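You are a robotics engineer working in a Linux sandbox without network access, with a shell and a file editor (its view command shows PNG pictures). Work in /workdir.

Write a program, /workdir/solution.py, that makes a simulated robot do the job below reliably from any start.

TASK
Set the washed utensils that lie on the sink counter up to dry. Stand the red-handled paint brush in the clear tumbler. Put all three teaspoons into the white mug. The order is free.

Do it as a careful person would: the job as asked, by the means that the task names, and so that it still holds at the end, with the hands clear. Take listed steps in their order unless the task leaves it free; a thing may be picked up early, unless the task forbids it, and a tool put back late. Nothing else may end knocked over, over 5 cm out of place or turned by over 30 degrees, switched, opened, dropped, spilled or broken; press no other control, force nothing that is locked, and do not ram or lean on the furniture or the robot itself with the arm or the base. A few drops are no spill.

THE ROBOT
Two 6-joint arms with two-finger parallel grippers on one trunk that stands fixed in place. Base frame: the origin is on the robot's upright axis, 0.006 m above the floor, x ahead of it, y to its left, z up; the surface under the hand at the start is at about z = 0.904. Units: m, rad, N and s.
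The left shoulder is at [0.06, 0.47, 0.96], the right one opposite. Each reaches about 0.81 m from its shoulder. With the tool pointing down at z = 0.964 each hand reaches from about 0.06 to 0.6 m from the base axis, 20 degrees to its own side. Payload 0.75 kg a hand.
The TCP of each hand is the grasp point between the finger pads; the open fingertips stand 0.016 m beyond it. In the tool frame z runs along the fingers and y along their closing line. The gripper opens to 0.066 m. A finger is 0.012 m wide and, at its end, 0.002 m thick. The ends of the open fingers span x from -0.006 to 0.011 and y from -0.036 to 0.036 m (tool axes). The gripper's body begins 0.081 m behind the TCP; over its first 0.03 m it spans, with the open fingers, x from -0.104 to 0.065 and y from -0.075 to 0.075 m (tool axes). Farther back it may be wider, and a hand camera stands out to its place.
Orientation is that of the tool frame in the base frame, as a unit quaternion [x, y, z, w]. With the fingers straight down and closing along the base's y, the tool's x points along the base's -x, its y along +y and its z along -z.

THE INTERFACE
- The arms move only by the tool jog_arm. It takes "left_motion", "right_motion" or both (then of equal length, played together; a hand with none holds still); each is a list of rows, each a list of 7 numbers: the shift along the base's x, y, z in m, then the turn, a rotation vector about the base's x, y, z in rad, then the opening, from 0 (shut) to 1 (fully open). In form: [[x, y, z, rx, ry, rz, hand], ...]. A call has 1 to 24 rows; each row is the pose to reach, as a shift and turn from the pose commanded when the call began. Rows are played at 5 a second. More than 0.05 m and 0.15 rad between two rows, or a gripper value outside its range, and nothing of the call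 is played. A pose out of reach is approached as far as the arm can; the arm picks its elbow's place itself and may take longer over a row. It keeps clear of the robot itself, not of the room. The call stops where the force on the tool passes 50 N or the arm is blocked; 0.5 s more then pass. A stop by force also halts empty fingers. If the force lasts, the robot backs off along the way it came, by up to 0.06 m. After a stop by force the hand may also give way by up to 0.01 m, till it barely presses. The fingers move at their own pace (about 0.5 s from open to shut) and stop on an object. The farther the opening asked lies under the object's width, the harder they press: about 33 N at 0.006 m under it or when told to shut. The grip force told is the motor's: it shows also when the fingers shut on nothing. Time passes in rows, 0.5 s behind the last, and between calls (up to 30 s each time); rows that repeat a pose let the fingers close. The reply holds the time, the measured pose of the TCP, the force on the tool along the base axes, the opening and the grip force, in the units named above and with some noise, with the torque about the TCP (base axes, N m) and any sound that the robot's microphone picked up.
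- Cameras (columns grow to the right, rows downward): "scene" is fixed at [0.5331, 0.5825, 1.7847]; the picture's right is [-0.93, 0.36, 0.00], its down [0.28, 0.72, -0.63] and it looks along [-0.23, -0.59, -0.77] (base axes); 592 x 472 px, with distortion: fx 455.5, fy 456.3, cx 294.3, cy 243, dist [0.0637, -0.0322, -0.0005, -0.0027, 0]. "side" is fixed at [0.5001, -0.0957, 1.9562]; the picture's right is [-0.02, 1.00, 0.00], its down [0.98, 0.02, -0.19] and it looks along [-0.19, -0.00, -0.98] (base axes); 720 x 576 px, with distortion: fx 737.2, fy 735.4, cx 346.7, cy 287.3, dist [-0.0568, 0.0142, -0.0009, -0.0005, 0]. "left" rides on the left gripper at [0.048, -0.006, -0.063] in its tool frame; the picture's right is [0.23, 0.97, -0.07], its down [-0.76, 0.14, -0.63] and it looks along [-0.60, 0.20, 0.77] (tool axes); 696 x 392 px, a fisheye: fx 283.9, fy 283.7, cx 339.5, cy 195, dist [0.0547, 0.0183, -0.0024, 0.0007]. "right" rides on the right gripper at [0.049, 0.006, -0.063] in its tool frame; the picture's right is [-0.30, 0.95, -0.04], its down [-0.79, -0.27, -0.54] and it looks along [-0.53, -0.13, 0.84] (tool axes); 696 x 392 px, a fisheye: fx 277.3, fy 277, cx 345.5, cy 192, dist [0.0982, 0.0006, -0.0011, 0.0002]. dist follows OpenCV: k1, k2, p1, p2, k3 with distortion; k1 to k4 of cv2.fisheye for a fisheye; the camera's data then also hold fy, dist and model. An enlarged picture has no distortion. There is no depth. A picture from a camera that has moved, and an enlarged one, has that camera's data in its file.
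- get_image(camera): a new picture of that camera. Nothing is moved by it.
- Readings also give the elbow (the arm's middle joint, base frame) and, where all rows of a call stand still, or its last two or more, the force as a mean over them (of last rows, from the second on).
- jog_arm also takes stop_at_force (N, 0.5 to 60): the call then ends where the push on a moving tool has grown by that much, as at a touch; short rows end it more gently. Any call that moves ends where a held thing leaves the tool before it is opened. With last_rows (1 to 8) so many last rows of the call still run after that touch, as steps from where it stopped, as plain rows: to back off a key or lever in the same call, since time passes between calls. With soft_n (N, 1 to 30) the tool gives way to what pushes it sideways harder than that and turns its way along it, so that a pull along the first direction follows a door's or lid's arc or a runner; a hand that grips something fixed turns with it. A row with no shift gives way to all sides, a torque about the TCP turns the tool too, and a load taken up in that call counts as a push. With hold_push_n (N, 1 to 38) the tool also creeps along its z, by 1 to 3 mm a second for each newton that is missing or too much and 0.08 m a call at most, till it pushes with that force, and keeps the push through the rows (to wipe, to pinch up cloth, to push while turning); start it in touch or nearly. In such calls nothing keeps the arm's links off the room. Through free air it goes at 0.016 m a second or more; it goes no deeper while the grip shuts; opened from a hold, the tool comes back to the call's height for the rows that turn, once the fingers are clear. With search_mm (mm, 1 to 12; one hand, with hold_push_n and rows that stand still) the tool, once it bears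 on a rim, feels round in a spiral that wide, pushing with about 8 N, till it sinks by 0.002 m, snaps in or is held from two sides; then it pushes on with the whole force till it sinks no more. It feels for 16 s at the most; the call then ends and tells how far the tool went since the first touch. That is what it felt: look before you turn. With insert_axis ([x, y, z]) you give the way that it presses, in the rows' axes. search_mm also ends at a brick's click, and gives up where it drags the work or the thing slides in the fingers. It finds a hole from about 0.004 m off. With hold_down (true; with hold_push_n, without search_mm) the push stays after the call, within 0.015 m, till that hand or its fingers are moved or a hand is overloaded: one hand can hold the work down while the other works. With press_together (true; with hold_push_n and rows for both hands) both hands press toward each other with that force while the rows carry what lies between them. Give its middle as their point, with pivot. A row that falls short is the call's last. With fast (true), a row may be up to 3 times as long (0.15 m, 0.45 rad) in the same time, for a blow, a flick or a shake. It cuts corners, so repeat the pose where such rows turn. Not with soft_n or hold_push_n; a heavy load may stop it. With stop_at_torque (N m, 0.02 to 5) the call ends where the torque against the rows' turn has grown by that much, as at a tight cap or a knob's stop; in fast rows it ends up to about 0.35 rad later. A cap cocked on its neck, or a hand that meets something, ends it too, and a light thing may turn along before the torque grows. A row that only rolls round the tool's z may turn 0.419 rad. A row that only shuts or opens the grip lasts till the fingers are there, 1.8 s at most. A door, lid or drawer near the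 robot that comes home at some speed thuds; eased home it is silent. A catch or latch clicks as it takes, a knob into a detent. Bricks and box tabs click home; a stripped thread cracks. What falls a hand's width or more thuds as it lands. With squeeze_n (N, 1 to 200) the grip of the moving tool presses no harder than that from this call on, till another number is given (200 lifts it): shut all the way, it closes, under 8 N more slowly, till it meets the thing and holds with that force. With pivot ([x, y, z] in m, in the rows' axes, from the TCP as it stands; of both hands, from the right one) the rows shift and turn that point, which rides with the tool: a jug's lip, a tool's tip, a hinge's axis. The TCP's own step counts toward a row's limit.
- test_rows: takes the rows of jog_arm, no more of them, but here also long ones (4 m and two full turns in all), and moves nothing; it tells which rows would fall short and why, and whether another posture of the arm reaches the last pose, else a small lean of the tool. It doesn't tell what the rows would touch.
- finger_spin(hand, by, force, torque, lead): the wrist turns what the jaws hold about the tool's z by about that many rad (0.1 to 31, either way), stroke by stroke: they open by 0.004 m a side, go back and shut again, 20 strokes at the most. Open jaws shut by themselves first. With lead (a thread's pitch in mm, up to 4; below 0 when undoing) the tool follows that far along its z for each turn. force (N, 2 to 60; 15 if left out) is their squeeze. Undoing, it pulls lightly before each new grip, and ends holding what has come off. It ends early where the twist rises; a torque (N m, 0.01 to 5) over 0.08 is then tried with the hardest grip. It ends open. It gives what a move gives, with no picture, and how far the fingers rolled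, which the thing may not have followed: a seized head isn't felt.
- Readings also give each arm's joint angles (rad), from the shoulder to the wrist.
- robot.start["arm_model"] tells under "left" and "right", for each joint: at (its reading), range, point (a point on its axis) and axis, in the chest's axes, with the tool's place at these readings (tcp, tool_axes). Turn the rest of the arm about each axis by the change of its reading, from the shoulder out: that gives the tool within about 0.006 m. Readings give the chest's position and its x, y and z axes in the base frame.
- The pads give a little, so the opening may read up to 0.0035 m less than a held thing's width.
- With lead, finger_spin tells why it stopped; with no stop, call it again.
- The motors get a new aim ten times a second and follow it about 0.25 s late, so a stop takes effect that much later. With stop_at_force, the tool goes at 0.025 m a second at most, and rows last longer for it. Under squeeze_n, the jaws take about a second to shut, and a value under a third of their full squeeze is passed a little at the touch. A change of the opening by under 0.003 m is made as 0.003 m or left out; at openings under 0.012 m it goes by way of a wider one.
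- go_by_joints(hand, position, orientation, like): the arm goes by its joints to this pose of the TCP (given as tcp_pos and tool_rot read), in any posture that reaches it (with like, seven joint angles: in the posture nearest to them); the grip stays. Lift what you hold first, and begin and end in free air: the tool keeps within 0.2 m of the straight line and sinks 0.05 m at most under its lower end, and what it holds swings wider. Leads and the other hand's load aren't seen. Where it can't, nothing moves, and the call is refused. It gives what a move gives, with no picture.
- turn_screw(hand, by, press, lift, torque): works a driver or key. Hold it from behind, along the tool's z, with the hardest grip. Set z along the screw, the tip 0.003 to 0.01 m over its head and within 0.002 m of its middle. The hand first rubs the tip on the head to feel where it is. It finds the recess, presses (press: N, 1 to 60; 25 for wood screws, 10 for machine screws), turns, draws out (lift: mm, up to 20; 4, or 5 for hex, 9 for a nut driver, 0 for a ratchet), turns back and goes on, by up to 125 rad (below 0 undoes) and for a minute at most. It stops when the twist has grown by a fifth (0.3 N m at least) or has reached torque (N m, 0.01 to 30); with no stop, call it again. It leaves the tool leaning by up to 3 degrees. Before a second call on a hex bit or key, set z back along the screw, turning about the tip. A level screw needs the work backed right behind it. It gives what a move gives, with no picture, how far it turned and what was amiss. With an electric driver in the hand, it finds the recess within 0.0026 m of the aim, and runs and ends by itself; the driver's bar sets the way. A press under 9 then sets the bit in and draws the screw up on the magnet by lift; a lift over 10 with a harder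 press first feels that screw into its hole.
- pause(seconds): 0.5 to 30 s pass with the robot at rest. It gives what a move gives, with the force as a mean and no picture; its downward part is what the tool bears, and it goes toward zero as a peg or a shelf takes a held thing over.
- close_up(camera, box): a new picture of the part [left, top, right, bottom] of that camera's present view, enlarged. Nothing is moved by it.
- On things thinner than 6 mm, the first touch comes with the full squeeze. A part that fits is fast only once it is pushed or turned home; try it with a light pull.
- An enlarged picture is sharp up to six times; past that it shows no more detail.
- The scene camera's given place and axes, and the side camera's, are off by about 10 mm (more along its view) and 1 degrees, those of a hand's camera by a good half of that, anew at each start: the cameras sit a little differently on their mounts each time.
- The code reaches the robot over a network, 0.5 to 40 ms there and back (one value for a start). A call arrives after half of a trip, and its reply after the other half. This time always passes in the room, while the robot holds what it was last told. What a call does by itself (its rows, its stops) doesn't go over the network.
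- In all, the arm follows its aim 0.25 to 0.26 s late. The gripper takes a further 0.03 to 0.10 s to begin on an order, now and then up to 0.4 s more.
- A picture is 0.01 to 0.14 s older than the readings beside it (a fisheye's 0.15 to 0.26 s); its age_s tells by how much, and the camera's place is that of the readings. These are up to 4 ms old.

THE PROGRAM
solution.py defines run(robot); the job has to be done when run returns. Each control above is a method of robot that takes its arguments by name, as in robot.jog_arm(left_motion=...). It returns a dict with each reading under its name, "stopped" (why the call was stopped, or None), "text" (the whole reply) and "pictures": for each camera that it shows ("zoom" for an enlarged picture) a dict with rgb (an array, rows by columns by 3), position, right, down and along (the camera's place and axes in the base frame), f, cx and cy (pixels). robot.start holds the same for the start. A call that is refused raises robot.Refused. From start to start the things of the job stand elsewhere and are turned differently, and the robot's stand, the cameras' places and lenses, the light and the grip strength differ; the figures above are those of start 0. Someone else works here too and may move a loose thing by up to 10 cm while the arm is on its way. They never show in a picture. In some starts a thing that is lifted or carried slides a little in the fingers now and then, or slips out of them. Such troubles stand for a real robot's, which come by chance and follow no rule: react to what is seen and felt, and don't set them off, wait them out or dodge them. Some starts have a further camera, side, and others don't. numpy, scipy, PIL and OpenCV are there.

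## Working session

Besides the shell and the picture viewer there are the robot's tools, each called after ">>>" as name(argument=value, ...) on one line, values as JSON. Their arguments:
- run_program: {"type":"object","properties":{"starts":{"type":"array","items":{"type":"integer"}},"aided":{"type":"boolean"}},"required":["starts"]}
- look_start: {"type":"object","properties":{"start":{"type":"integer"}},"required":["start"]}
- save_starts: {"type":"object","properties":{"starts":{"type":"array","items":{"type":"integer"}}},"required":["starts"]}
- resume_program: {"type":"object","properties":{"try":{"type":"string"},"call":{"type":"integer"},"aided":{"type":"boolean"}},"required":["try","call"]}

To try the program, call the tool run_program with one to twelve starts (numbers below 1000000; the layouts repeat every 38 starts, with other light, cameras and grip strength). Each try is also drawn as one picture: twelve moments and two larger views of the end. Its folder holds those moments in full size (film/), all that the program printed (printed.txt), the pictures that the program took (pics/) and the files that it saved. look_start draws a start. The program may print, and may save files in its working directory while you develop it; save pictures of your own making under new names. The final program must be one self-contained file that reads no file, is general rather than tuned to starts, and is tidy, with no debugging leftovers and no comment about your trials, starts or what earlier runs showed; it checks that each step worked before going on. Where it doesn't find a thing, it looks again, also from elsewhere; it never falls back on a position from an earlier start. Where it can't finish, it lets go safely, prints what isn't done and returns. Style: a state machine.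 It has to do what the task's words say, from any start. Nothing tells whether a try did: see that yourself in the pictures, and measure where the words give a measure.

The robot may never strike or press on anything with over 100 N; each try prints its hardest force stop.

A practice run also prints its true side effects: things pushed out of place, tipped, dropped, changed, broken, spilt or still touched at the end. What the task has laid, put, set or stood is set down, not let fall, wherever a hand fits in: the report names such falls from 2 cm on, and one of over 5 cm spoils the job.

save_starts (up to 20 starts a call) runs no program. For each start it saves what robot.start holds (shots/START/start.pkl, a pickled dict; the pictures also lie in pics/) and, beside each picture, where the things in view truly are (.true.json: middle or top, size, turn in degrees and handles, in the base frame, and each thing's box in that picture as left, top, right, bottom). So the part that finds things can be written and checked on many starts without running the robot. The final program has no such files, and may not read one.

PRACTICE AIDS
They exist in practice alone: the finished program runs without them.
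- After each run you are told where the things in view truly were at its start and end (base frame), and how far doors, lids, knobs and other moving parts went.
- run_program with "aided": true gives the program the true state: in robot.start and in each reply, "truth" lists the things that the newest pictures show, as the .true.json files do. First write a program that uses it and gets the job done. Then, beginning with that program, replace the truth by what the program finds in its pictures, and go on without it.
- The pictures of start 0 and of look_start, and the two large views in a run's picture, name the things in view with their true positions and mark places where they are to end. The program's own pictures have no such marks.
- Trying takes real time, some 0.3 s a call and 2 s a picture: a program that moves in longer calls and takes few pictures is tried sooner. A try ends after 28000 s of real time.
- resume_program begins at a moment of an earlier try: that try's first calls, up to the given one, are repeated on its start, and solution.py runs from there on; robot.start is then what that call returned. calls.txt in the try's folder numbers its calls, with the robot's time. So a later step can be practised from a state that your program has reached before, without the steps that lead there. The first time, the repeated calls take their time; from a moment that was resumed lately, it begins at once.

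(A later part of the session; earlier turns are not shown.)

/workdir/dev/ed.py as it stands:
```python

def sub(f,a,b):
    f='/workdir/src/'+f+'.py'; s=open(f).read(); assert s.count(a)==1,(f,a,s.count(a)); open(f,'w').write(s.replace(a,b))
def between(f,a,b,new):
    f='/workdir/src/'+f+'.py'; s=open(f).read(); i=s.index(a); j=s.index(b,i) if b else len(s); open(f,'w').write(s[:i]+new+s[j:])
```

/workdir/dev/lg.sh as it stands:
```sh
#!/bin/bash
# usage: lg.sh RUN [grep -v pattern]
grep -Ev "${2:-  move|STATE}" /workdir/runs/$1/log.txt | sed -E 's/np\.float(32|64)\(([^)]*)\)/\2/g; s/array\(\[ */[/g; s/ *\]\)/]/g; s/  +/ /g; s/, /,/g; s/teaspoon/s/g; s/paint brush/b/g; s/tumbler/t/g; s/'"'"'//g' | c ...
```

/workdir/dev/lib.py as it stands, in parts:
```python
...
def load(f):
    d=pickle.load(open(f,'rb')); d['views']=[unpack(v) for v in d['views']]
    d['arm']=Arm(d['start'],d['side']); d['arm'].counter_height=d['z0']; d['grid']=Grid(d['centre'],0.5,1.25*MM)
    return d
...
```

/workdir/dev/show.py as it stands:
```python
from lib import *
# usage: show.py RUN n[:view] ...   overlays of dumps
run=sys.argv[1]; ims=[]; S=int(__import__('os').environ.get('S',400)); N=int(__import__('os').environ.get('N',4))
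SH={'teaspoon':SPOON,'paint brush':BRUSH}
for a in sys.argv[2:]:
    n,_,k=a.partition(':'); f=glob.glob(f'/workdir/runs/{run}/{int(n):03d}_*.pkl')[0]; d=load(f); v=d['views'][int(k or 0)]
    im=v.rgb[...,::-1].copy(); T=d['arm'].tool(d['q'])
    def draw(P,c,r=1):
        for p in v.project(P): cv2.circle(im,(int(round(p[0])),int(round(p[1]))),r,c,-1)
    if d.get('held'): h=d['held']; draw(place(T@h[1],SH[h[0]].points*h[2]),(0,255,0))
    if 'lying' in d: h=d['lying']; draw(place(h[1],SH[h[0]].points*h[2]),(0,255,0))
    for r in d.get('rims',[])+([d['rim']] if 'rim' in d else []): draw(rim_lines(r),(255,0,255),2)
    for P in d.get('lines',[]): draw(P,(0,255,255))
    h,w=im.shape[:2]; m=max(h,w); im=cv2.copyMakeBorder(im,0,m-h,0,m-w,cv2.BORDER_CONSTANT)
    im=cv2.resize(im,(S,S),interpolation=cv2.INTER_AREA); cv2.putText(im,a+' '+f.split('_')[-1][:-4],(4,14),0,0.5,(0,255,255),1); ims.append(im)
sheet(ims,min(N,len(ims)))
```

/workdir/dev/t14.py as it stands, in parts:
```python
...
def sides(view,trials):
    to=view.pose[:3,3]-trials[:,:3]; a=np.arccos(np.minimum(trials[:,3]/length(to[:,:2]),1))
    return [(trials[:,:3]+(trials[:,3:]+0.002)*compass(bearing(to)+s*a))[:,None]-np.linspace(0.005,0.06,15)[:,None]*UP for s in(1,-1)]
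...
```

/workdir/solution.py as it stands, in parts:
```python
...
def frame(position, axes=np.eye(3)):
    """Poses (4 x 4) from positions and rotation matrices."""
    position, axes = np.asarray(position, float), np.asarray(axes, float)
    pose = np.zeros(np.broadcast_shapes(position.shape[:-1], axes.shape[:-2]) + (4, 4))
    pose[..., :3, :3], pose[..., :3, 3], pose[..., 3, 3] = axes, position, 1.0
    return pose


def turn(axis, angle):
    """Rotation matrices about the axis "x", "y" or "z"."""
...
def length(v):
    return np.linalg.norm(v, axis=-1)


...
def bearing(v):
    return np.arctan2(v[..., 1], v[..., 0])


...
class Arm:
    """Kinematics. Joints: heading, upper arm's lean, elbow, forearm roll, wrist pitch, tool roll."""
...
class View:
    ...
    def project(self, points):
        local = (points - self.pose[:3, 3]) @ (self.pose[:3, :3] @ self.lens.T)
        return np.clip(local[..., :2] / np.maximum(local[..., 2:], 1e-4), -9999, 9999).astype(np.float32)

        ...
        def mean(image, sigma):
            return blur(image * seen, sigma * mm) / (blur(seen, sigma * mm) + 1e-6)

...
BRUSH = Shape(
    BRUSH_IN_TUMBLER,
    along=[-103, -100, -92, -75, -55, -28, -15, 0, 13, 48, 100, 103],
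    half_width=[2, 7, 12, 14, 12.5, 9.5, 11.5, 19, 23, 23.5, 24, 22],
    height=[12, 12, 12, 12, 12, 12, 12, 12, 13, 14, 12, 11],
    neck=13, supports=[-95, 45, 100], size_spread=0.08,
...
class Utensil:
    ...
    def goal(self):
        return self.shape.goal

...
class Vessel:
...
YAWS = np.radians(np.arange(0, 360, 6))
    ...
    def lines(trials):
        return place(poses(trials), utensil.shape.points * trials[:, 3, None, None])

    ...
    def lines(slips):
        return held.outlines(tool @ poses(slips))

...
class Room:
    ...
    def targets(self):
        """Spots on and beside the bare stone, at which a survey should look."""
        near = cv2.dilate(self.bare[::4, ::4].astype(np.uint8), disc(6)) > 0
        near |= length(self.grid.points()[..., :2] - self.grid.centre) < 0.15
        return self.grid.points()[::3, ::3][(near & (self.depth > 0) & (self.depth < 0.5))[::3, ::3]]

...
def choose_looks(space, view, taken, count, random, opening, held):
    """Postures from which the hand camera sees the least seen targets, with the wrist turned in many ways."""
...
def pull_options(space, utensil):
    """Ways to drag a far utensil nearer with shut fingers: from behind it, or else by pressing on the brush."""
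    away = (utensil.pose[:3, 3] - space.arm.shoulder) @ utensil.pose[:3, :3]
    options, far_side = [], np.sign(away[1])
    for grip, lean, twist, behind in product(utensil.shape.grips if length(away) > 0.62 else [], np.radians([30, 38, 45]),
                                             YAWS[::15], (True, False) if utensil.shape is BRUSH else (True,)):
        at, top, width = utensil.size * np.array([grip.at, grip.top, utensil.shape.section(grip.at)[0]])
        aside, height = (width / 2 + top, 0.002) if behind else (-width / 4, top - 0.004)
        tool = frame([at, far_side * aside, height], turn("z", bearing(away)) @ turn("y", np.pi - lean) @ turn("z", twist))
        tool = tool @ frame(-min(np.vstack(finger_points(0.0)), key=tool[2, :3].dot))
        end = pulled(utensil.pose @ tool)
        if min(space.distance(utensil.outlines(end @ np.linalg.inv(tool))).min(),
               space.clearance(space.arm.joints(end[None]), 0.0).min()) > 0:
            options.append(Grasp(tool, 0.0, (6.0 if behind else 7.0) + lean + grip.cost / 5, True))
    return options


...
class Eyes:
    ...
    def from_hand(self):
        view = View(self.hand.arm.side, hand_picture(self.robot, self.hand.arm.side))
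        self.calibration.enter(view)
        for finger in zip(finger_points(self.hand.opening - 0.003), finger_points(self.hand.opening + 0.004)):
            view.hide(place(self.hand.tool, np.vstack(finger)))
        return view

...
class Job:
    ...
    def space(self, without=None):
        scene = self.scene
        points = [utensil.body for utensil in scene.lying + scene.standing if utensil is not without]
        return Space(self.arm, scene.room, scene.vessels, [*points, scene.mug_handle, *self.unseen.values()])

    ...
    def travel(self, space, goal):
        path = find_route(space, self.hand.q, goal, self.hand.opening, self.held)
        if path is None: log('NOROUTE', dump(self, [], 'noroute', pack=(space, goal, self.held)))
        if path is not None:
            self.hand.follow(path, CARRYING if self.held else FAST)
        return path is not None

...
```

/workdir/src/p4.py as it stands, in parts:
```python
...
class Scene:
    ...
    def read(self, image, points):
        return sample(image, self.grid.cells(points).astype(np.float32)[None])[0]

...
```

```bash
cd /workdir; for r in runs/03[012]_*; do echo -n "$(grep -c STATE $r/log.txt) "; done; echo; W=130 dev/lg.sh 032_start83 '  move|STATE| rim | down | bare|spoons|hover|shut' | head -42; cd dev; L=$(ls ../runs/032_start83/*_survey.pkl | tail -1 | sed -E 's/.*\/0*([0-9]+)_survey.pkl/\1/'); B=$(ls ../runs/032_start83/*_bottom.pkl | sed -E 's/.*\/0*([0-9]+)_bottom.pkl/\1/' | head -4 | tr '\n' ' '); echo $L $B; S=400 N=3 python3 show.py 032_start83 $B $L:0 $L:1
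```

```text
44 52 42 53 51 52 42 76 46 61 40 44 77 51 52 57 51 52 83 38 71 49 38 56 36 49 53 48 
 122 survey 1 [(b,[0.693,-0.176]),(s,[0.428,-0.117]),(s,[0.535,-0.16]),(s,[0.601,-0.135])] [] [(other,[0.671,0.049]),(mug,[0.573,0
 163 plans [(2.8,-23/20/0,True),(4.4,-31/10/7,True),(5.0,-5/-0/0,-23/20/0)]
 226 held 4 0.68 open 6.3 tip [1. 1. 2.] roll 1
 226 carry (0.9,[-0.198,-0.22 ,-0.955])
 241 held 5 0.64 open 6.3 tip [-2. 1. -2.] roll 1
 253 bottom 6 0.0063 [ 0. -1. 2.]
 308 survey 7 [(b,[0.693,-0.176]),(s,[0.601,-0.135]),(s,[0.535,-0.16])] [s] [(other,[0.671,0.05]),(mug,[0.572,0.031]),(t,[0.559,-0
 313 plans [(3.0,-22/10/7,True),(4.8,-5/-0/7,-23/20/0),(5.8,-6/-30/7,-23/20/0)]
 362 held 10 0.69 open 6.3 tip [-0. 2. -1.] roll -13
 362 carry (1.3,[-0.143,-0.247,-0.958])
 374 held 11 0.71 open 6.3 tip [1. 1. 1.] roll -7
 390 bottom 12 0.0059 [-1. 2. 23.]
 405 held 13 0.66 open 5.9 tip [-0. -1. -4.] roll 0
 480 survey 14 [(b,[0.692,-0.176]),(s,[0.6 ,-0.135])] [s] [(other,[0.67 ,0.049]),(mug,[0.571,0.027]),(t,[0.559,-0.347])]
 481 carry (1.3,[-0.148,-0.256,-0.955])
 513 held 15 0.58 open 1.8 tip [ 0. 9. -1.] roll -52
 527 held 16 0.68 open 1.8 tip [-1. 3. -1.] roll -80
 547 laid 0.62 [ 4.7 -1.4]
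 554 plans [(2.5,-23/20/0,True),(8.8,-5/-0/0,-23/20/0),(10.0,-6/-30/7,-23/20/0)]
 610 held 19 0.67 open 6.3 tip [ 1. 5. -1.] roll -13
 610 carry (0.9,[-0.191,-0.212,-0.958])
 622 held 20 0.67 open 6.3 tip [-0. 0. 0.] roll -16
 637 bottom 21 0.0018 [ 1. -2. 11.]
 707 survey 22 [(b,[0.694,-0.176]),(s,[0.601,-0.134])] [s,s] [(other,[0.671,0.049]),(mug,[0.571,0.029]),(t,[0.559,-0.346])]
 709 plans [(5.6,-6/-30/7,-12/20/0),(9.8,-21/-10/21,True)]
 770 held 25 0.54 open 6.6 tip [ 1. -1. -0.] roll -13
 781 held 26 0.72 open 5.6 tip [ 7. 3. 20.] roll 1
 791 held 27 0.67 open 5.6 tip [ 0. -0. 0.] roll -4
 807 laid 0.66 [-0.5 3. ]
 814 plans [(2.1,-12/20/0,True),(8.4,-5/-0/0,-12/20/0)]
 863 held 30 0.59 open 5.9 tip [1. 1. 0.] roll -3
 863 carry (0.7,[-0.198,-0.22 ,-0.955])
 869 CALL 253 jog_arm stopped in row 6 (right hand): the held thing left the tool; the commanded pose is now the measured one []
 876 held 31 0.35 open 0.0 tip [ 3. -3. 3.] roll 9
 880 again 0.3067004
 949 survey 32 [(b,[0.693,-0.176]),(s,[0.506,-0.172])] [s,s] [(other,[0.671,0.049]),(mug,[0.571,0.029]),(t,[0.56 ,-0.346])]
 951 plans [(3.7,-22/-0/7,True),(8.1,-5/-0/0,-12/20/0)]
 1021 held 35 0.76 open 6.3 tip [-2. 0. -2.] roll 3
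 1021 carry (1.7,[-0.148,-0.256,-0.955])
 1031 held 36 0.72 open 6.3 tip [0. 0. 0.] roll 4
 1044 bottom 37 0.0063 [-0. -2. 9.]
 1097 survey 38 [(b,[0.693,-0.176])] [s] [(other,[0.671,0.049]),(mug,[0.57 ,0.028]),(t,[0.558,-0.346])]
52 6 12 21 37
```

View /tmp/a.jpg

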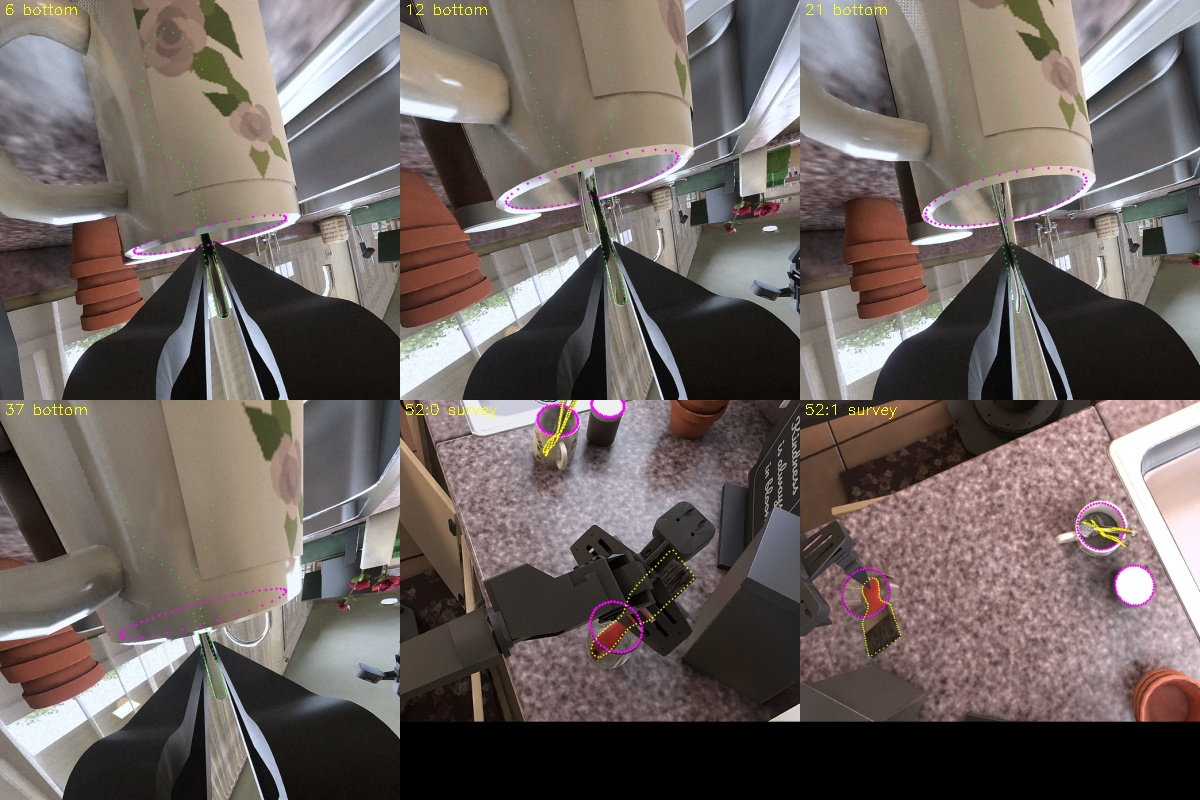

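```bash
cd /workdir/dev; cat > t57.py <<'E'
import pickle,glob,numpy as np,re
np.set_printoptions(precision=1,suppress=True,linewidth=200)
rows=[]
for run in sorted(glob.glob('/workdir/runs/0[23]*_start*')):
    if int(run.split('/')[-1][:3])<21: continue
    k=0
    log=open(run+'/log.txt').read() if glob.glob(run+'/log.txt') else ''
    for f in sorted(glob.glob(run+'/*_bottom.pkl')):
        d=pickle.load(open(f,'rb'))
        if not d.get('held') or d['held'][0]!='teaspoon' or not d.get('truth'): continue
        n=int(f.split('/')[-1][:3]); p=glob.glob(run+f'/{n-1:03d}_*.pkl'); e=pickle.load(open(p[0],'rb'))
        m=[t for t in d['truth'] if 'mug' in t['name']]; m0=[t for t in (e.get('truth') or []) if 'mug' in t['name']]
        k+=1
        if not m or not m0: continue
        l=re.search(rf'bottom {n} (\S+) \[(.*?)\]',log)
        dz=float(l.group(2).split()[-1])
        rows.append((run.split('/')[-1],n,k,m[0]['tilt'],np.linalg.norm(np.subtract(m[0]['centre'],m0[0]['centre']))*1e3,dz,float(l.group(1))*1e3))
A=np.array([r[2:] for r in rows]); print(len(A))
for k in (1,2,3): 
    B=A[A[:,0]==k] if k<3 else A[A[:,0]>=3]; print(k,len(B),'tilt,shift,dz'); print(np.percentile(B[:,1:4],[50,75,90,95,100],axis=0).T)
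for r in rows:
    if r[3]>=3 or r[4]>7 or r[5]>12: print(r[:3],np.array(r[3:]))
E
timeout 570 python3 t57.py | head -50
```

```text
142
1 46 tilt,shift,dz
[[0.  0.  0.  0.  0. ]
 [0.  0.  0.  0.  0. ]
 [0.5 2.  4.5 5.8 7. ]]
2 46 tilt,shift,dz
[[ 0.   0.   0.   0.   0. ]
 [ 0.   0.   0.7  8.7 19.8]
 [ 1.   3.   7.5 10.  23. ]]
3 50 tilt,shift,dz
[[ 0.   0.   0.   0.   0. ]
 [ 0.   0.   3.4  8.7 15. ]
 [ 1.   4.5  7.2 11.  15. ]]
('021_start38', 18, 3) [0.  9.2 5.  6.1]
('021_start40', 24, 3) [ 0.  14.4  2.   6. ]
('021_start42', 16, 2) [ 0.  12.5 17.   5.7]
('024_start62', 27, 3) [0.  8.  1.  5.9]
('030_start39', 33, 3) [ 0.   0.  14.   6.7]
('031_start102', 26, 3) [ 0.   0.  15.   5.9]
('031_start92', 28, 2) [0.  7.3 4.  6.4]
('031_start97', 29, 3) [ 0. 15.  0.  2.]
('032_start77', 31, 2) [ 0.  19.8  3.   6.2]
('032_start83', 12, 2) [ 0.   0.  23.   5.9]
('032_start89', 12, 2) [0.  9.2 1.  5.9]
```

```bash
cd /workdir; cat > src/build.sh <<'E'
#!/bin/bash
# usage: build.sh [dev|noside|final]
cd /workdir/src
if [ "$1" = final ]; then cat p[1-9].py | grep -vE '^\s*(if .*: )?log\(' > ../solution.py
else cat p[1-9].py devtail.py > ../solution.py; [ "$1" = noside ] && echo "NO_SIDE = True" >> ../solution.py || echo "NO_SIDE = False" >> ../solution.py; fi
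python3 -c "import ast;ast.parse(open('/workdir/solution.py').read())" && wc -l ../solution.py
E
src/build.sh final; grep -nE "log\(|dump\(|desc\(|light\(|truth|open\(|pickle" solution.py; python3 -m pyflakes solution.py 2>&1 | head -3; echo long: $(awk 'length>120' solution.py | wc -l) max $(awk '{print length}' solution.py | sort -n | tail -1)
python3 - <<'E'
import ast,re,collections
s=open('/workdir/solution.py').read(); t=ast.parse(s)
words=collections.Counter(re.findall(r'[A-Za-z_]\w*',s))
for n in ast.walk(t):
    if isinstance(n,(ast.FunctionDef,ast.ClassDef)) and words[n.name]<2 and not n.name.startswith(('do_','__')): print('unused def',n.name)
    if isinstance(n,ast.alias) and words[n.asname or n.name]<2: print('unused import',n.name)
    if isinstance(n,ast.Name) and isinstance(n.ctx,ast.Store) and words[n.id]<2: print('unused name',n.id)
    if isinstance(n,ast.FunctionDef):
        st={x.id for x in ast.walk(n) if isinstance(x,ast.Name) and isinstance(x.ctx,ast.Store)}|{a.arg for a in n.args.args}
        ld={x.id for x in ast.walk(n) if isinstance(x,ast.Name) and isinstance(x.ctx,ast.Load)}
        if st-ld-{'_','self'}: print('unused local',n.name,st-ld-{'_','self'})
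st={x.attr for x in ast.walk(t) if isinstance(x,ast.Attribute) and isinstance(x.ctx,ast.Store)}; ld={x.attr for x in ast.walk(t) if isinstance(x,ast.Attribute) and isinstance(x.ctx,ast.Load)}
print('unused attrs',st-ld)
E
awk 'length>120{print FILENAME":"FNR": "$0}' src/p[1-7].py | grep -vE ':\s+(if .*: )?log\('
```

```text
1746 ../solution.py
845:        shade = blur(self.mosaic([np.log(view.rgb + np.float32(20)).mean(2) for view in views], 0.0), 1.5)
915:        white = min(np.log(np.median(wall)) + 1.2, 0.6) if wall else -0.3
python3.13: No module named pyflakes
long: 6 max 128
unused attrs set()
src/p3.py:263:             unexplained = cv2.polylines(np.ones_like(view.clear), [np.round(view.project(lines(best))).astype(np.int32)],
src/p5.py:152:     for grip, lean, twist, behind in product(utensil.shape.grips if length(away) > 0.62 else [], np.radians([30, 38, 45]),
src/p5.py:156:         tool = frame([at, far_side * aside, height], turn("z", bearing(away)) @ turn("y", np.pi - lean) @ turn("z", twist))
src/p5.py:184:     options = product(YAWS[::2], np.radians([0, 20, -20, 40, -40, 65, -65, 90, -90]), (0, 0.2, 0.4), utensil.goal.stances)
src/p7.py:182:         self.arm, idle = (Arm(start, side) for side in sorted(sides, key=lambda s: length(self.centre - start[s + "_tcp_pos"])))
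src/p7.py:197:             looks = choose_looks(space, views[-1], taken, count, self.random, self.hand.opening, self.held) if count else []
```

```bash
cd /workdir; sed -n 1,135p src/p1.py; sed -n 100,174p src/p2.py
```

```text
"""Puts the three teaspoons into the mug and stands the paint brush in the tumbler.

The hand camera surveys the counter. The stone's speckle ties its pictures together, which calibrates
the arm and shows where the counter is bare; the things themselves are found by their outlines.
Places are given in the counter frame: the base frame, raised so that the counter top is z = 0.
"""
from copy import copy
from dataclasses import dataclass, replace
from enum import Enum, auto
from functools import lru_cache
from itertools import combinations, product

import cv2
import numpy as np
from scipy import ndimage, optimize
from scipy.spatial import cKDTree
from scipy.spatial.transform import Rotation

MM = 0.001
UP = np.array([0.0, 0.0, 1.0])
ROUGH_COUNTER_HEIGHT = 0.904
FULL_OPENING = 0.066
FINGERTIP = 0.016
HOVER = 0.06            # distance of the last look before a grasp
RELEASE_GAP = 0.014     # how much wider than the utensil the fingers open to let go


# ---------------------------------------------------------------- geometry

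def frame(position, axes=np.eye(3)):
    """Poses (4 x 4) from positions and rotation matrices."""
    position, axes = np.asarray(position, float), np.asarray(axes, float)
    pose = np.zeros(np.broadcast_shapes(position.shape[:-1], axes.shape[:-2]) + (4, 4))
    pose[..., :3, :3], pose[..., :3, 3], pose[..., 3, 3] = axes, position, 1.0
    return pose


def turn(axis, angle):
    """Rotation matrices about the axis "x", "y" or "z"."""
    angle = np.asarray(angle, float)
    k = "xyz".index(axis)
    i, j = (k + 1) % 3, (k + 2) % 3
    axes = np.zeros(angle.shape + (3, 3))
    axes[..., k, k] = 1.0
    axes[..., i, i] = axes[..., j, j] = np.cos(angle)
    axes[..., j, i], axes[..., i, j] = np.sin(angle), -np.sin(angle)
    return axes


def nudge(six):
    """Poses from a shift and a rotation vector."""
    six = np.asarray(six, float)
    return frame(six[..., :3], Rotation.from_rotvec(six[..., 3:]).as_matrix())


def place(pose, points):
    """A list of points, carried by each of the poses."""
    return points @ np.swapaxes(pose[..., :3, :3], -1, -2) + pose[..., None, :3, 3]


def vector(x, y, z):
    return np.stack(np.broadcast_arrays(x, y, z), -1).astype(float)


def length(v):
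    return np.linalg.norm(v, axis=-1)


def unit(v):
    return v / length(v)[..., None]


def compass(angle):
    return vector(np.cos(angle), np.sin(angle), 0.0)


def bearing(v):
    return np.arctan2(v[..., 1], v[..., 0])


def blur(image, sigma):
    return cv2.GaussianBlur(image, (0, 0), sigma)


def disc(radius):
    return cv2.getStructuringElement(cv2.MORPH_ELLIPSE, (2 * radius + 1, 2 * radius + 1))


class Grid:
    """A square raster over the counter: columns run along x, rows along y."""

    def __init__(self, centre, half, cell):
        self.centre, self.half, self.cell = np.asarray(centre, float)[:2], half, cell
        self.size = int(round(2 * half / cell))
        self.origin = self.centre - half

    def coarser(self, factor):
        return Grid(self.centre, self.half, self.cell * factor)

    def cells(self, points):
        return (points[..., :2] - self.origin) / self.cell

    def points(self, cells=None):
        if cells is None:
            cells = np.stack(np.meshgrid(np.arange(self.size), np.arange(self.size)), -1)
        xy = self.origin + np.asarray(cells) * self.cell
        return vector(xy[..., 0], xy[..., 1], 0.0)


# ---------------------------------------------------------------- the robot's build

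class Arm:
    """Kinematics. Joints: heading, upper arm's lean, elbow, forearm roll, wrist pitch, tool roll."""

    def __init__(self, start, side):
        model = start["arm_model"][side]
        points, limits = np.array(model["point"]), np.array(model["range"])
        self.side = side
        self.counter_height = ROUGH_COUNTER_HEIGHT
        self.root = np.array(start["chest position"]) + points[1]
        self.upper, self.fore = length(points[3] - points[1]), length(points[5] - points[3])
        self.hand = length(np.array(model["tcp"]) - points[5])
        self.low = np.array([-2.0, -1.0, 0.33, limits[4, 0] + 0.5, 0.3, limits[6, 0] + 0.2])
        self.high = np.array([2.0, 1.35, 2.5, limits[4, 1] - 0.5, limits[5, 1] - 0.14, limits[6, 1] - 0.2])

    @property
    def shoulder(self):
        return self.root - self.counter_height * UP

    def from_base(self, pose):
        return frame(-self.counter_height * UP) @ pose

    def links(self, q):
        """Elbow, wrist and tool pose."""
        heading = turn("z", q[..., 0])
            peak = (after - before) / (2 * (2 * top - after - before) + 1e-9)
            pairs.append([[c, r], peak + [c + u - reach, r + v - reach]])
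    if len(pairs) >= 10:
        pairs = np.array(pairs)
        agree = cv2.findHomography(pairs[:, 0], pairs[:, 1], cv2.RANSAC, 1.5)[1].ravel() > 0
        if agree.sum() >= 10:
            return pairs[agree, 0], pairs[agree, 1]
    return np.zeros((2, 0, 2))


class Calibration:
    """Joint offsets, camera mounts and counter height that make all pictures agree on the counter."""

    JOINT_SPREAD = [0.001, 0.005, 0.005, 0.05, 0.05, 0.05]
    MOUNT_SPREAD = [0.005, 0.005, 0.01] + [0.007] * 3
    FIXED_SPREAD = [0.01, 0.01, 0.02] + [0.017] * 3
    HEIGHT_SPREAD = 0.015

    def __init__(self, start, arm, fixed_cameras):
        self.arm, self.cameras = arm, [arm.side] + fixed_cameras
        self.mount = np.linalg.inv(tool_pose(start, arm.side)) @ camera_pose(start["pictures"][arm.side])
        self.spread = np.array([self.HEIGHT_SPREAD] + self.JOINT_SPREAD + self.MOUNT_SPREAD
                               + self.FIXED_SPREAD * len(fixed_cameras))
        self.values = np.zeros(len(self.spread))
        self.shots, self.ties = [], {}

    @property
    def offsets(self):
        return self.values[1:7]

    def tools(self, told, values):
        """True tool poses at the told poses of the hand camera."""
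        q = self.arm.joints(self.arm.from_base(told @ np.linalg.inv(self.mount)))
        rise = self.arm.counter_height - ROUGH_COUNTER_HEIGHT - values[0]
        return frame(rise * UP) @ self.arm.tool(q + values[1:7])

    def poses(self, values):
        """True camera poses of all shots."""
        camera, told = (np.array(column) for column in zip(*self.shots))
        poses = frame(-(ROUGH_COUNTER_HEIGHT + values[0]) * UP) @ told
        poses[camera == 0] = self.tools(told[camera == 0], values) @ self.mount
        return poses @ nudge(values[7:].reshape(-1, 6))[camera]

    def enter(self, view):
        view.number = len(self.shots)
        self.shots.append((self.cameras.index(view.camera), view.told))
        view.pose = self.poses(self.values)[-1]

    def improve(self, views, grid, rough):
        """Ties the views together by their speckle, searching widely while the calibration is rough."""
        stages = [(grid.coarser(1.6), 10, 35, 100), (grid, 11, 6, 40)] if rough else []
        for raster, half, reach, count in stages + [(grid, 11, 4, 40)]:
            patterns = [(view, view.speckle(raster)) for view in views]
            for (one, first), (other, second) in combinations(patterns, 2):
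                here, there = match_patches(first, second, half, reach, count)
                self.ties[one.number, other.number] = np.stack(
                    [one.sights(raster.points(here)), other.sights(raster.points(there))], 1)
            self.solve()
            poses = self.poses(self.values)
            for view in views:
                view.pose = poses[view.number]

    def solve(self):
        shots = np.repeat(list(self.ties), [len(rays) for rays in self.ties.values()], 0)
        sights = np.concatenate(list(self.ties.values()))

        def misfit(scaled):
            poses = self.poses(scaled * self.spread)[shots]
            rays = np.einsum("...ij,...j->...i", poses[..., :3, :3], sights)
            hits = poses[..., :2, 3] - rays[..., :2] * (poses[..., 2, 3] / rays[..., 2])[..., None]
            gaps = (hits[:, 0] - hits[:, 1]).ravel() / (1.5 * MM)
            return np.r_[gaps / (1 + gaps**2) ** 0.25, scaled]

        self.values = optimize.least_squares(misfit, self.values / self.spread, max_nfev=25).x * self.spread
        self.arm.counter_height = ROUGH_COUNTER_HEIGHT + self.values[0]
```

```bash
cd /workdir/dev; cat > /tmp/e.py <<'E'
from ed import *
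sub('p3','''            unexplained = cv2.polylines(np.ones_like(view.clear), [np.round(view.project(lines(best))).astype(np.int32)],
                                        True, 0, 5)
''','''            pixels = np.round(view.project(lines(best))).astype(np.int32)
            unexplained = cv2.polylines(np.ones_like(view.clear), [pixels], True, 0, 5)
''')
sub('p5','''    options, far_side = [], np.sign(away[1])
    for grip, lean, twist, behind in product(utensil.shape.grips if length(away) > 0.62 else [], np.radians([30, 38, 45]),
                                             YAWS[::15], (True, False) if utensil.shape is BRUSH else (True,)):
''','''    if length(away) <= 0.62:
        return []
    options, far_side = [], np.sign(away[1])
    for grip, lean, twist, behind in product(utensil.shape.grips, np.radians([30, 38, 45]), YAWS[::15],
                                             (True, False) if utensil.shape is BRUSH else (True,)):
''')
sub('p5','''        tool = frame([at, far_side * aside, height], turn("z", bearing(away)) @ turn("y", np.pi - lean) @ turn("z", twist))
''','''        axes = turn("z", bearing(away)) @ turn("y", np.pi - lean) @ turn("z", twist)
        tool = frame([at, far_side * aside, height], axes)
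''')
sub('p5','''    options = product(YAWS[::2], np.radians([0, 20, -20, 40, -40, 65, -65, 90, -90]), (0, 0.2, 0.4), utensil.goal.stances)
''','''    spins = np.radians([0, 20, -20, 40, -40, 65, -65, 90, -90])
    options = product(YAWS[::2], spins, (0, 0.2, 0.4), utensil.goal.stances)
''')
sub('p7','''        self.arm, idle = (Arm(start, side) for side in sorted(sides, key=lambda s: length(self.centre - start[s + "_tcp_pos"])))
''','''        sides.sort(key=lambda side: length(self.centre - start[side + "_tcp_pos"]))
        self.arm, idle = (Arm(start, side) for side in sides)
''')
sub('p7','''            looks = choose_looks(space, views[-1], taken, count, self.random, self.hand.opening, self.held) if count else []
            for q in looks:
                if self.travel(space, q):
                    views.append(self.eyes.from_hand())
                    taken.append(self.hand.q)
            if count and not earlier:
                self.centre = space.room.targets().mean(0)
''','''            if count:
                for q in choose_looks(space, views[-1], taken, count, self.random, self.hand.opening, self.held):
                    if self.travel(space, q):
                        views.append(self.eyes.from_hand())
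                        taken.append(self.hand.q)
                if not earlier:
                    self.centre = space.room.targets().mean(0)
''')
E
PYTHONPATH=. python3 /tmp/e.py; cd ..; src/build.sh final; awk 'length>120' solution.py | wc -l; cp -r src src_v033; md5sum solution.py; python3 -c "
import random;random.seed(5);L=list(range(38));random.shuffle(L);print([l+38*random.randrange(30,20000) for l in L])"
```

```text
1751 ../solution.py
0
b29485b7b40edd4c6ec47ac824c9f793  solution.py
[207658, 208467, 361378, 391670, 248805, 672589, 256129, 227336, 246288, 478340, 373162, 27989, 450894, 517773, 207798, 182587, 329620, 82245, 414358, 376352, 752121, 730986, 5350, 743259, 421888, 83341, 387100, 443623, 382273, 599759, 394354, 231195, 600339, 589561, 220439, 72119, 320134, 29618]
```

>>> run_program(starts=[207658,208467,361378,391670,248805,672589,256129,227336,246288,478340])

```text
start 207658: the program ran to its end; ended at 587 s after 321 calls; force stops 0; side effects: none; picture: runs/033_start207658/film.png
truly, at the start (base frame, m): teaspoon middle [0.398, -0.134, 0.912], turned -86.0 degrees; transfer-wrapped mug middle [0.472, 0.025, 0.952], turned -26.0 degrees; teaspoon middle [0.477, -0.13, 0.912], turned -89.0 degrees; teaspoon middle [0.594, -0.168, 0.912], turned 104.0 degrees; paint brush middle [0.317, -0.139, 0.912], turned -85.0 degrees; tumbler middle [0.443, -0.289, 0.948], turned 100.0 degrees; tall steel canister lid middle [0.62, -0.373, 1.186], turned 173.0 degrees; tall steel canister middle [0.62, -0.373, 1.051], turned 173.0 degrees; tap spout middle [0.711, 0.605, 1.177], turned to 0.0 degrees (shut 0.0, open 60.0)
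truly, at the end (base frame, m): teaspoon middle [0.464, 0.036, 0.968], turned 179.0 degrees; transfer-wrapped mug middle [0.472, 0.025, 0.952], turned -26.0 degrees; teaspoon middle [0.467, 0.041, 0.968], turned -95.0 degrees; teaspoon middle [0.458, 0.039, 0.967], turned -139.0 degrees; paint brush middle [0.471, -0.267, 1.002], turned 37.0 degrees; tumbler middle [0.444, -0.287, 0.948], turned 100.0 degrees; tall steel canister lid middle [0.62, -0.373, 1.186], turned 173.0 degrees; tall steel canister middle [0.62, -0.373, 1.051], turned 173.0 degrees; tap spout middle [0.711, 0.605, 1.177], turned to 0.0 degrees (shut 0.0, open 60.0); paper towel roll middle [0.437, -0.597, 1.337], turned -179.0 degrees
truly, parts that move: tap spout turns from 0 (shut) to 60 (open) degrees: 0 at the start, 0 to 0 on the way, 0 at the end; spoon drawer slides from 0 (shut) to 351 (open) mm: 39.7 at the start, 39.7 to 39.7 on the way, 39.7 at the end; microwave door turns from 0 (shut) to 100 (open) degrees: 0 at the start, 0 to 0 on the way, 0 at the end
Done.

start 208467: the program ran to its end; ended at 446 s after 274 calls; force stops 0; side effects: none; picture: runs/033_start208467/film.png
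truly, at the start (base frame, m): teaspoon middle [0.339, -0.171, 0.91], turned -70.0 degrees; transfer-wrapped mug middle [0.394, 0.084, 0.95], turned 134.0 degrees; teaspoon middle [0.513, -0.102, 0.91], turned -81.0 degrees; teaspoon middle [0.575, -0.144, 0.91], turned 57.0 degrees; paint brush middle [0.408, -0.097, 0.911], turned -64.0 degrees; tumbler middle [0.46, -0.283, 0.946], turned 160.0 degrees; tall steel canister lid middle [0.684, -0.308, 1.18], turned 169.0 degrees; tap spout middle [0.691, 0.651, 1.175], turned to 0.0 degrees (shut 0.0, open 60.0); tall steel canister middle [0.684, -0.308, 1.046], turned 169.0 degrees; paper towel roll middle [0.473, -0.563, 1.343], turned -176.0 degrees
truly, at the end (base frame, m): teaspoon middle [0.406, 0.06, 0.967], turned -123.0 degrees; transfer-wrapped mug middle [0.381, 0.068, 0.95], turned 135.0 degrees; teaspoon middle [0.392, 0.067, 0.966], turned -125.0 degrees; teaspoon middle [0.403, 0.054, 0.966], turned -145.0 degrees; paint brush middle [0.477, -0.315, 1.001], turned -59.0 degrees; tumbler middle [0.462, -0.285, 0.946], turned 160.0 degrees; tall steel canister lid middle [0.684, -0.308, 1.18], turned 169.0 degrees; tap spout middle [0.691, 0.651, 1.175], turned to 0.0 degrees (shut 0.0, open 60.0); tall steel canister middle [0.684, -0.308, 1.046], turned 169.0 degrees
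truly, parts that move: tap spout turns from 0 (shut) to 60 (open) degrees: 0 at the start, 0 to 0 on the way, 0 at the end; spoon drawer slides from 0 (shut) to 351 (open) mm: 0 at the start, 0 to 0 on the way, 0 at the end; microwave door turns from 0 (shut) to 100 (open) degrees: 0 at the start, 0 to 0 on the way, 0 at the end; microwave turntable turns from 0 (shut) to 90 (open) degrees: 0 at the start, 0 to 0 on the way, 0 at the end
Done.

start 361378: the program ran to its end; ended at 371 s after 218 calls; force stops 0; side effects: none; picture: runs/033_start361378/film.png
truly, at the start (base frame, m): teaspoon middle [0.368, -0.253, 0.92], turned 81.0 degrees; transfer-wrapped mug middle [0.413, -0.461, 0.96], turned -99.0 degrees; teaspoon middle [0.527, -0.236, 0.92], turned -79.0 degrees; teaspoon middle [0.591, -0.23, 0.92], turned 89.0 degrees; paint brush middle [0.47, -0.242, 0.921], turned 98.0 degrees; tumbler middle [0.504, -0.08, 0.958], turned -18.0 degrees; silk rose sprig middle [0.319, 0.896, 1.05], turned -91.0 degrees; silk rose sprig middle [0.381, 0.885, 1.086], turned -1.0 degrees
truly, at the end (base frame, m): teaspoon middle [0.423, -0.449, 0.975], turned -177.0 degrees; transfer-wrapped mug middle [0.413, -0.461, 0.96], turned -99.0 degrees; teaspoon middle [0.415, -0.45, 0.975], turned 92.0 degrees; teaspoon middle [0.408, -0.453, 0.976], turned 89.0 degrees; paint brush middle [0.524, -0.047, 1.015], turned 59.0 degrees; tumbler middle [0.505, -0.077, 0.958], turned -18.0 degrees; silk rose sprig middle [0.319, 0.896, 1.05], turned -91.0 degrees; silk rose sprig middle [0.381, 0.885, 1.086], turned -1.0 degrees
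truly, parts that move: spoon drawer slides from 0 (shut) to 351 (open) mm: 0 at the start, 0 to 0 on the way, 0 at the end; microwave door turns from 0 (shut) to 100 (open) degrees: 0 at the start, 0 to 0 on the way, 0 at the end; microwave turntable turns from 0 (shut) to 90 (open) degrees: 0 at the start, 0 to 0 on the way, 0 at the end
Done.

start 391670: the program ran to its end; ended at 532 s after 330 calls; force stops 0; side effects: none; picture: runs/033_start391670/film.png
truly, at the start (base frame, m): teaspoon middle [0.442, -0.057, 0.927], turned -72.0 degrees; transfer-wrapped mug middle [0.395, 0.144, 0.966], turned 60.0 degrees; teaspoon middle [0.506, -0.095, 0.927], turned -83.0 degrees; teaspoon middle [0.602, -0.182, 0.927], turned 100.0 degrees; paint brush middle [0.358, -0.046, 0.928], turned -100.0 degrees; tumbler middle [0.425, -0.215, 0.965], turned -5.0 degrees; tall steel canister lid middle [0.667, -0.327, 1.2], turned 146.0 degrees; paper towel roll middle [0.453, -0.528, 1.344], turned -179.0 degrees; tall steel canister middle [0.667, -0.327, 1.065], turned 146.0 degrees
truly, at the end (base frame, m): teaspoon middle [0.398, 0.135, 0.984], turned -146.0 degrees; transfer-wrapped mug middle [0.395, 0.144, 0.966], turned 60.0 degrees; teaspoon middle [0.386, 0.139, 0.982], turned -131.0 degrees; teaspoon middle [0.391, 0.133, 0.981], turned -128.0 degrees; paint brush middle [0.454, -0.195, 1.022], turned 37.0 degrees; tumbler middle [0.425, -0.215, 0.965], turned -5.0 degrees; tall steel canister lid middle [0.667, -0.327, 1.2], turned 146.0 degrees; paper towel roll middle [0.453, -0.528, 1.344], turned -179.0 degrees; tall steel canister middle [0.667, -0.327, 1.065], turned 146.0 degrees
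truly, parts that move: spoon drawer slides from 0 (shut) to 351 (open) mm: 0 at the start, 0 to 0 on the way, 0 at the end; microwave door turns from 0 (shut) to 100 (open) degrees: 0 at the start, 0 to 0 on the way, 0 at the end
Done.

start 248805: the program ran to its end; ended at 601 s after 354 calls; force stops 0; side effects: none; picture: runs/033_start248805/film.png
truly, at the start (base frame, m): teaspoon middle [0.495, -0.101, 0.926], turned -95.0 degrees; transfer-wrapped mug middle [0.544, 0.054, 0.966], turned 36.0 degrees; teaspoon middle [0.573, -0.113, 0.926], turned -92.0 degrees; teaspoon middle [0.614, -0.242, 0.926], turned 85.0 degrees; paint brush middle [0.4, -0.03, 0.927], turned -94.0 degrees; tumbler middle [0.413, -0.293, 0.963], turned -155.0 degrees; tall steel canister lid middle [0.691, -0.352, 1.201], turned 174.0 degrees; tall steel canister middle [0.691, -0.352, 1.065], turned 174.0 degrees
truly, at the end (base frame, m): teaspoon middle [0.542, 0.05, 0.984], turned -131.0 degrees; transfer-wrapped mug middle [0.544, 0.054, 0.966], turned 36.0 degrees; teaspoon middle [0.534, 0.051, 0.982], turned -123.0 degrees; teaspoon middle [0.53, 0.048, 0.983], turned -134.0 degrees; paint brush middle [0.437, -0.267, 1.02], turned 48.0 degrees; tumbler middle [0.413, -0.292, 0.963], turned -155.0 degrees; tall steel canister lid middle [0.691, -0.352, 1.201], turned 174.0 degrees
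truly, parts that move: spoon drawer slides from 0 (shut) to 351 (open) mm: 26.2 at the start, 26.2 to 26.2 on the way, 26.2 at the end; microwave door turns from 0 (shut) to 100 (open) degrees: 0 at the start, 0 to 0 on the way, 0 at the end; microwave turntable turns from 0 (shut) to 90 (open) degrees: 0 at the start, 0 to 0 on the way, 0 at the end
Done.

start 672589: the program ran to its end; ended at 628 s after 373 calls; force stops 0; side effects: none; picture: runs/033_start672589/film.png
truly, at the start (base frame, m): teaspoon middle [0.341, -0.136, 0.907], turned -116.0 degrees; transfer-wrapped mug middle [0.43, -0.358, 0.947], turned 31.0 degrees; teaspoon middle [0.5, -0.213, 0.907], turned -93.0 degrees; teaspoon middle [0.584, -0.149, 0.907], turned -89.0 degrees; paint brush middle [0.425, -0.184, 0.908], turned 58.0 degrees; tumbler middle [0.512, -0.017, 0.943], turned 61.0 degrees; tall steel canister lid middle [0.592, -0.455, 1.171], turned -132.0 degrees; tall steel canister middle [0.592, -0.455, 1.041], turned -132.0 degrees; paper towel roll middle [0.419, -0.644, 1.328], turned 177.0 degrees
truly, at the end (base frame, m): teaspoon middle [0.414, -0.384, 0.964], turned 142.0 degrees; transfer-wrapped mug middle [0.43, -0.358, 0.947], turned 31.0 degrees; teaspoon middle [0.415, -0.373, 0.963], turned 113.0 degrees; teaspoon middle [0.418, -0.378, 0.963], turned 67.0 degrees; paint brush middle [0.535, 0.008, 0.997], turned 49.0 degrees; tumbler middle [0.513, -0.016, 0.943], turned 61.0 degrees; tall steel canister lid middle [0.592, -0.455, 1.171], turned -132.0 degrees; tall steel canister middle [0.592, -0.455, 1.041], turned -132.0 degrees; paper towel roll middle [0.419, -0.644, 1.328], turned 177.0 degrees
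truly, parts that move: spoon drawer slides from 0 (shut) to 351 (open) mm: 0 at the start, 0 to 0 on the way, 0 at the end; microwave door turns from 0 (shut) to 100 (open) degrees: 0 at the start, 0 to 0 on the way, 0 at the end
Step GRASP was cut short: stopped in row 5 (right hand): the held thing left the tool; the commanded pose is now the measured one
Done.

start 256129: the program ran to its end; ended at 499 s after 292 calls; force stops 0; side effects: none; picture: runs/033_start256129/film.png
truly, at the start (base frame, m): teaspoon middle [0.475, -0.133, 0.911], turned -93.0 degrees; transfer-wrapped mug middle [0.49, 0.054, 0.951], turned -18.0 degrees; teaspoon middle [0.539, -0.193, 0.911], turned 118.0 degrees; teaspoon middle [0.625, -0.136, 0.911], turned -77.0 degrees; paint brush middle [0.416, -0.137, 0.912], turned -93.0 degrees; tumbler middle [0.523, -0.303, 0.949], turned 7.0 degrees; tall steel canister lid middle [0.694, -0.385, 1.184], turned 136.0 degrees; jar of cloves middle [0.607, 0.009, 0.949], turned 132.0 degrees
truly, at the end (base frame, m): teaspoon middle [0.474, 0.073, 0.97], turned -92.0 degrees; transfer-wrapped mug middle [0.49, 0.054, 0.951], turned -18.0 degrees; teaspoon middle [0.472, 0.066, 0.968], turned -138.0 degrees; teaspoon middle [0.48, 0.065, 0.967], turned -109.0 degrees; paint brush middle [0.463, -0.32, 1.005], turned -74.0 degrees; tumbler middle [0.454, -0.287, 0.949], turned 7.0 degrees; tall steel canister lid middle [0.694, -0.385, 1.184], turned 136.0 degrees; jar of cloves middle [0.607, 0.009, 0.949], turned 132.0 degrees
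truly, parts that move: spoon drawer slides from 0 (shut) to 351 (open) mm: 0 at the start, 0 to 0 on the way, 0 at the end; microwave door turns from 0 (shut) to 100 (open) degrees: 0 at the start, 0 to 0 on the way, 0 at the end
Done.

start 227336: the program ran to its end; ended at 570 s after 334 calls; force stops 0; side effects: none; picture: runs/033_start227336/film.png
truly, at the start (base frame, m): teaspoon middle [0.443, -0.102, 0.924], turned -91.0 degrees; transfer-wrapped mug middle [0.458, -0.34, 0.964], turned -22.0 degrees; teaspoon middle [0.49, -0.14, 0.924], turned -84.0 degrees; teaspoon middle [0.563, -0.153, 0.924], turned -101.0 degrees; paint brush middle [0.345, -0.162, 0.925], turned -86.0 degrees; tumbler middle [0.46, 0.055, 0.962], turned -69.0 degrees; tap spout middle [0.726, 0.601, 1.189], turned to 0.0 degrees (shut 0.0, open 60.0)
truly, at the end (base frame, m): teaspoon middle [0.455, -0.334, 0.981], turned -150.0 degrees; transfer-wrapped mug middle [0.458, -0.34, 0.964], turned -22.0 degrees; teaspoon middle [0.445, -0.339, 0.978], turned 121.0 degrees; teaspoon middle [0.443, -0.324, 0.979], turned -139.0 degrees; paint brush middle [0.483, 0.082, 1.019], turned 50.0 degrees; tumbler middle [0.46, 0.055, 0.962], turned -69.0 degrees; tap spout middle [0.726, 0.601, 1.189], turned to 0.0 degrees (shut 0.0, open 60.0); paper towel roll middle [0.452, -0.602, 1.345], turned -179.0 degrees
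truly, parts that move: tap spout turns from 0 (shut) to 60 (open) degrees: 0 at the start, 0 to 0 on the way, 0 at the end; spoon drawer slides from 0 (shut) to 351 (open) mm: 0 at the start, 0 to 0 on the way, 0 at the end; microwave door turns from 0 (shut) to 100 (open) degrees: 0 at the start, 0 to 0 on the way, 0 at the end; microwave turntable turns from 0 (shut) to 90 (open) degrees: 0 at the start, 0 to 0 on the way, 0 at the end
Done.

start 246288: the program ran to its end; ended at 562 s after 323 calls; force stops 0; side effects: none; picture: runs/033_start246288/film.png
truly, at the start (base frame, m): teaspoon middle [0.364, -0.18, 0.923], turned -87.0 degrees; transfer-wrapped mug middle [0.465, -0.021, 0.963], turned -26.0 degrees; teaspoon middle [0.468, -0.151, 0.923], turned -84.0 degrees; teaspoon middle [0.54, -0.196, 0.923], turned -78.0 degrees; paint brush middle [0.296, -0.2, 0.924], turned 82.0 degrees; tumbler middle [0.43, -0.335, 0.959], turned 17.0 degrees; tall steel canister lid middle [0.625, -0.447, 1.196], turned 147.0 degrees; paper towel roll middle [0.384, -0.62, 1.354], turned 177.0 degrees; tall steel canister middle [0.625, -0.447, 1.061], turned 147.0 degrees; chalkboard sign middle [0.661, -0.222, 1.088], turned -111.0 degrees; tap spout middle [0.735, 0.562, 1.188], turned to 0.0 degrees (shut 0.0, open 60.0)
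truly, at the end (base frame, m): teaspoon middle [0.449, -0.024, 0.977], turned -149.0 degrees; transfer-wrapped mug middle [0.458, -0.033, 0.963], turned -28.0 degrees; teaspoon middle [0.45, -0.019, 0.979], turned -109.0 degrees; teaspoon middle [0.457, -0.017, 0.982], turned -135.0 degrees; paint brush middle [0.462, -0.321, 1.015], turned 26.0 degrees; tumbler middle [0.43, -0.335, 0.959], turned 17.0 degrees; tall steel canister lid middle [0.625, -0.447, 1.196], turned 147.0 degrees; paper towel roll middle [0.384, -0.62, 1.354], turned 177.0 degrees; chalkboard sign middle [0.661, -0.222, 1.088], turned -111.0 degrees; tall steel canister middle [0.625, -0.447, 1.061], turned 147.0 degrees; tap spout middle [0.735, 0.562, 1.188], turned to 0.0 degrees (shut 0.0, open 60.0)
truly, parts that move: tap spout turns from 0 (shut) to 60 (open) degrees: 0 at the start, 0 to 0 on the way, 0 at the end; spoon drawer slides from 0 (shut) to 351 (open) mm: 0 at the start, 0 to 0 on the way, 0 at the end; microwave door turns from 0 (shut) to 100 (open) degrees: 0 at the start, 0 to 0 on the way, 0 at the end
Done.

start 478340: the program ran to its end; ended at 537 s after 331 calls; force stops 0; side effects: none; picture: runs/033_start478340/film.png
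truly, at the start (base frame, m): teaspoon middle [0.434, -0.192, 0.914], turned 98.0 degrees; transfer-wrapped mug middle [0.489, 0.048, 0.954], turned -148.0 degrees; teaspoon middle [0.502, -0.144, 0.914], turned -93.0 degrees; teaspoon middle [0.579, -0.183, 0.914], turned -68.0 degrees; paint brush middle [0.346, -0.176, 0.915], turned 102.0 degrees; tumbler middle [0.456, -0.318, 0.952], turned 145.0 degrees; tall steel canister lid middle [0.605, -0.427, 1.182], turned -179.0 degrees; tall steel canister middle [0.605, -0.427, 1.05], turned -179.0 degrees; paper towel roll middle [0.436, -0.595, 1.348], turned -179.0 degrees; tap spout middle [0.721, 0.605, 1.179], turned to 0.0 degrees (shut 0.0, open 60.0)
truly, at the end (base frame, m): teaspoon middle [0.505, 0.072, 0.97], turned -137.0 degrees; transfer-wrapped mug middle [0.489, 0.048, 0.954], turned -148.0 degrees; teaspoon middle [0.505, 0.065, 0.968], turned -69.0 degrees; teaspoon middle [0.513, 0.056, 0.969], turned -158.0 degrees; paint brush middle [0.491, -0.311, 1.009], turned 13.0 degrees; tumbler middle [0.457, -0.318, 0.952], turned 145.0 degrees; tall steel canister lid middle [0.605, -0.427, 1.182], turned -179.0 degrees; tall steel canister middle [0.605, -0.427, 1.05], turned -179.0 degrees; paper towel roll middle [0.436, -0.595, 1.348], turned -179.0 degrees; tap spout middle [0.721, 0.605, 1.179], turned to 0.0 degrees (shut 0.0, open 60.0)
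truly, parts that move: tap spout turns from 0 (shut) to 60 (open) degrees: 0 at the start, 0 to 0 on the way, 0 at the end; spoon drawer slides from 0 (shut) to 351 (open) mm: 0 at the start, 0 to 0 on the way, 0 at the end; microwave door turns from 0 (shut) to 100 (open) degrees: 0 at the start, 0 to 0 on the way, 0 at the end; microwave turntable turns from 0 (shut) to 90 (open) degrees: 0 at the start, 0 to 0 on the way, 0 at the end
Done.
```

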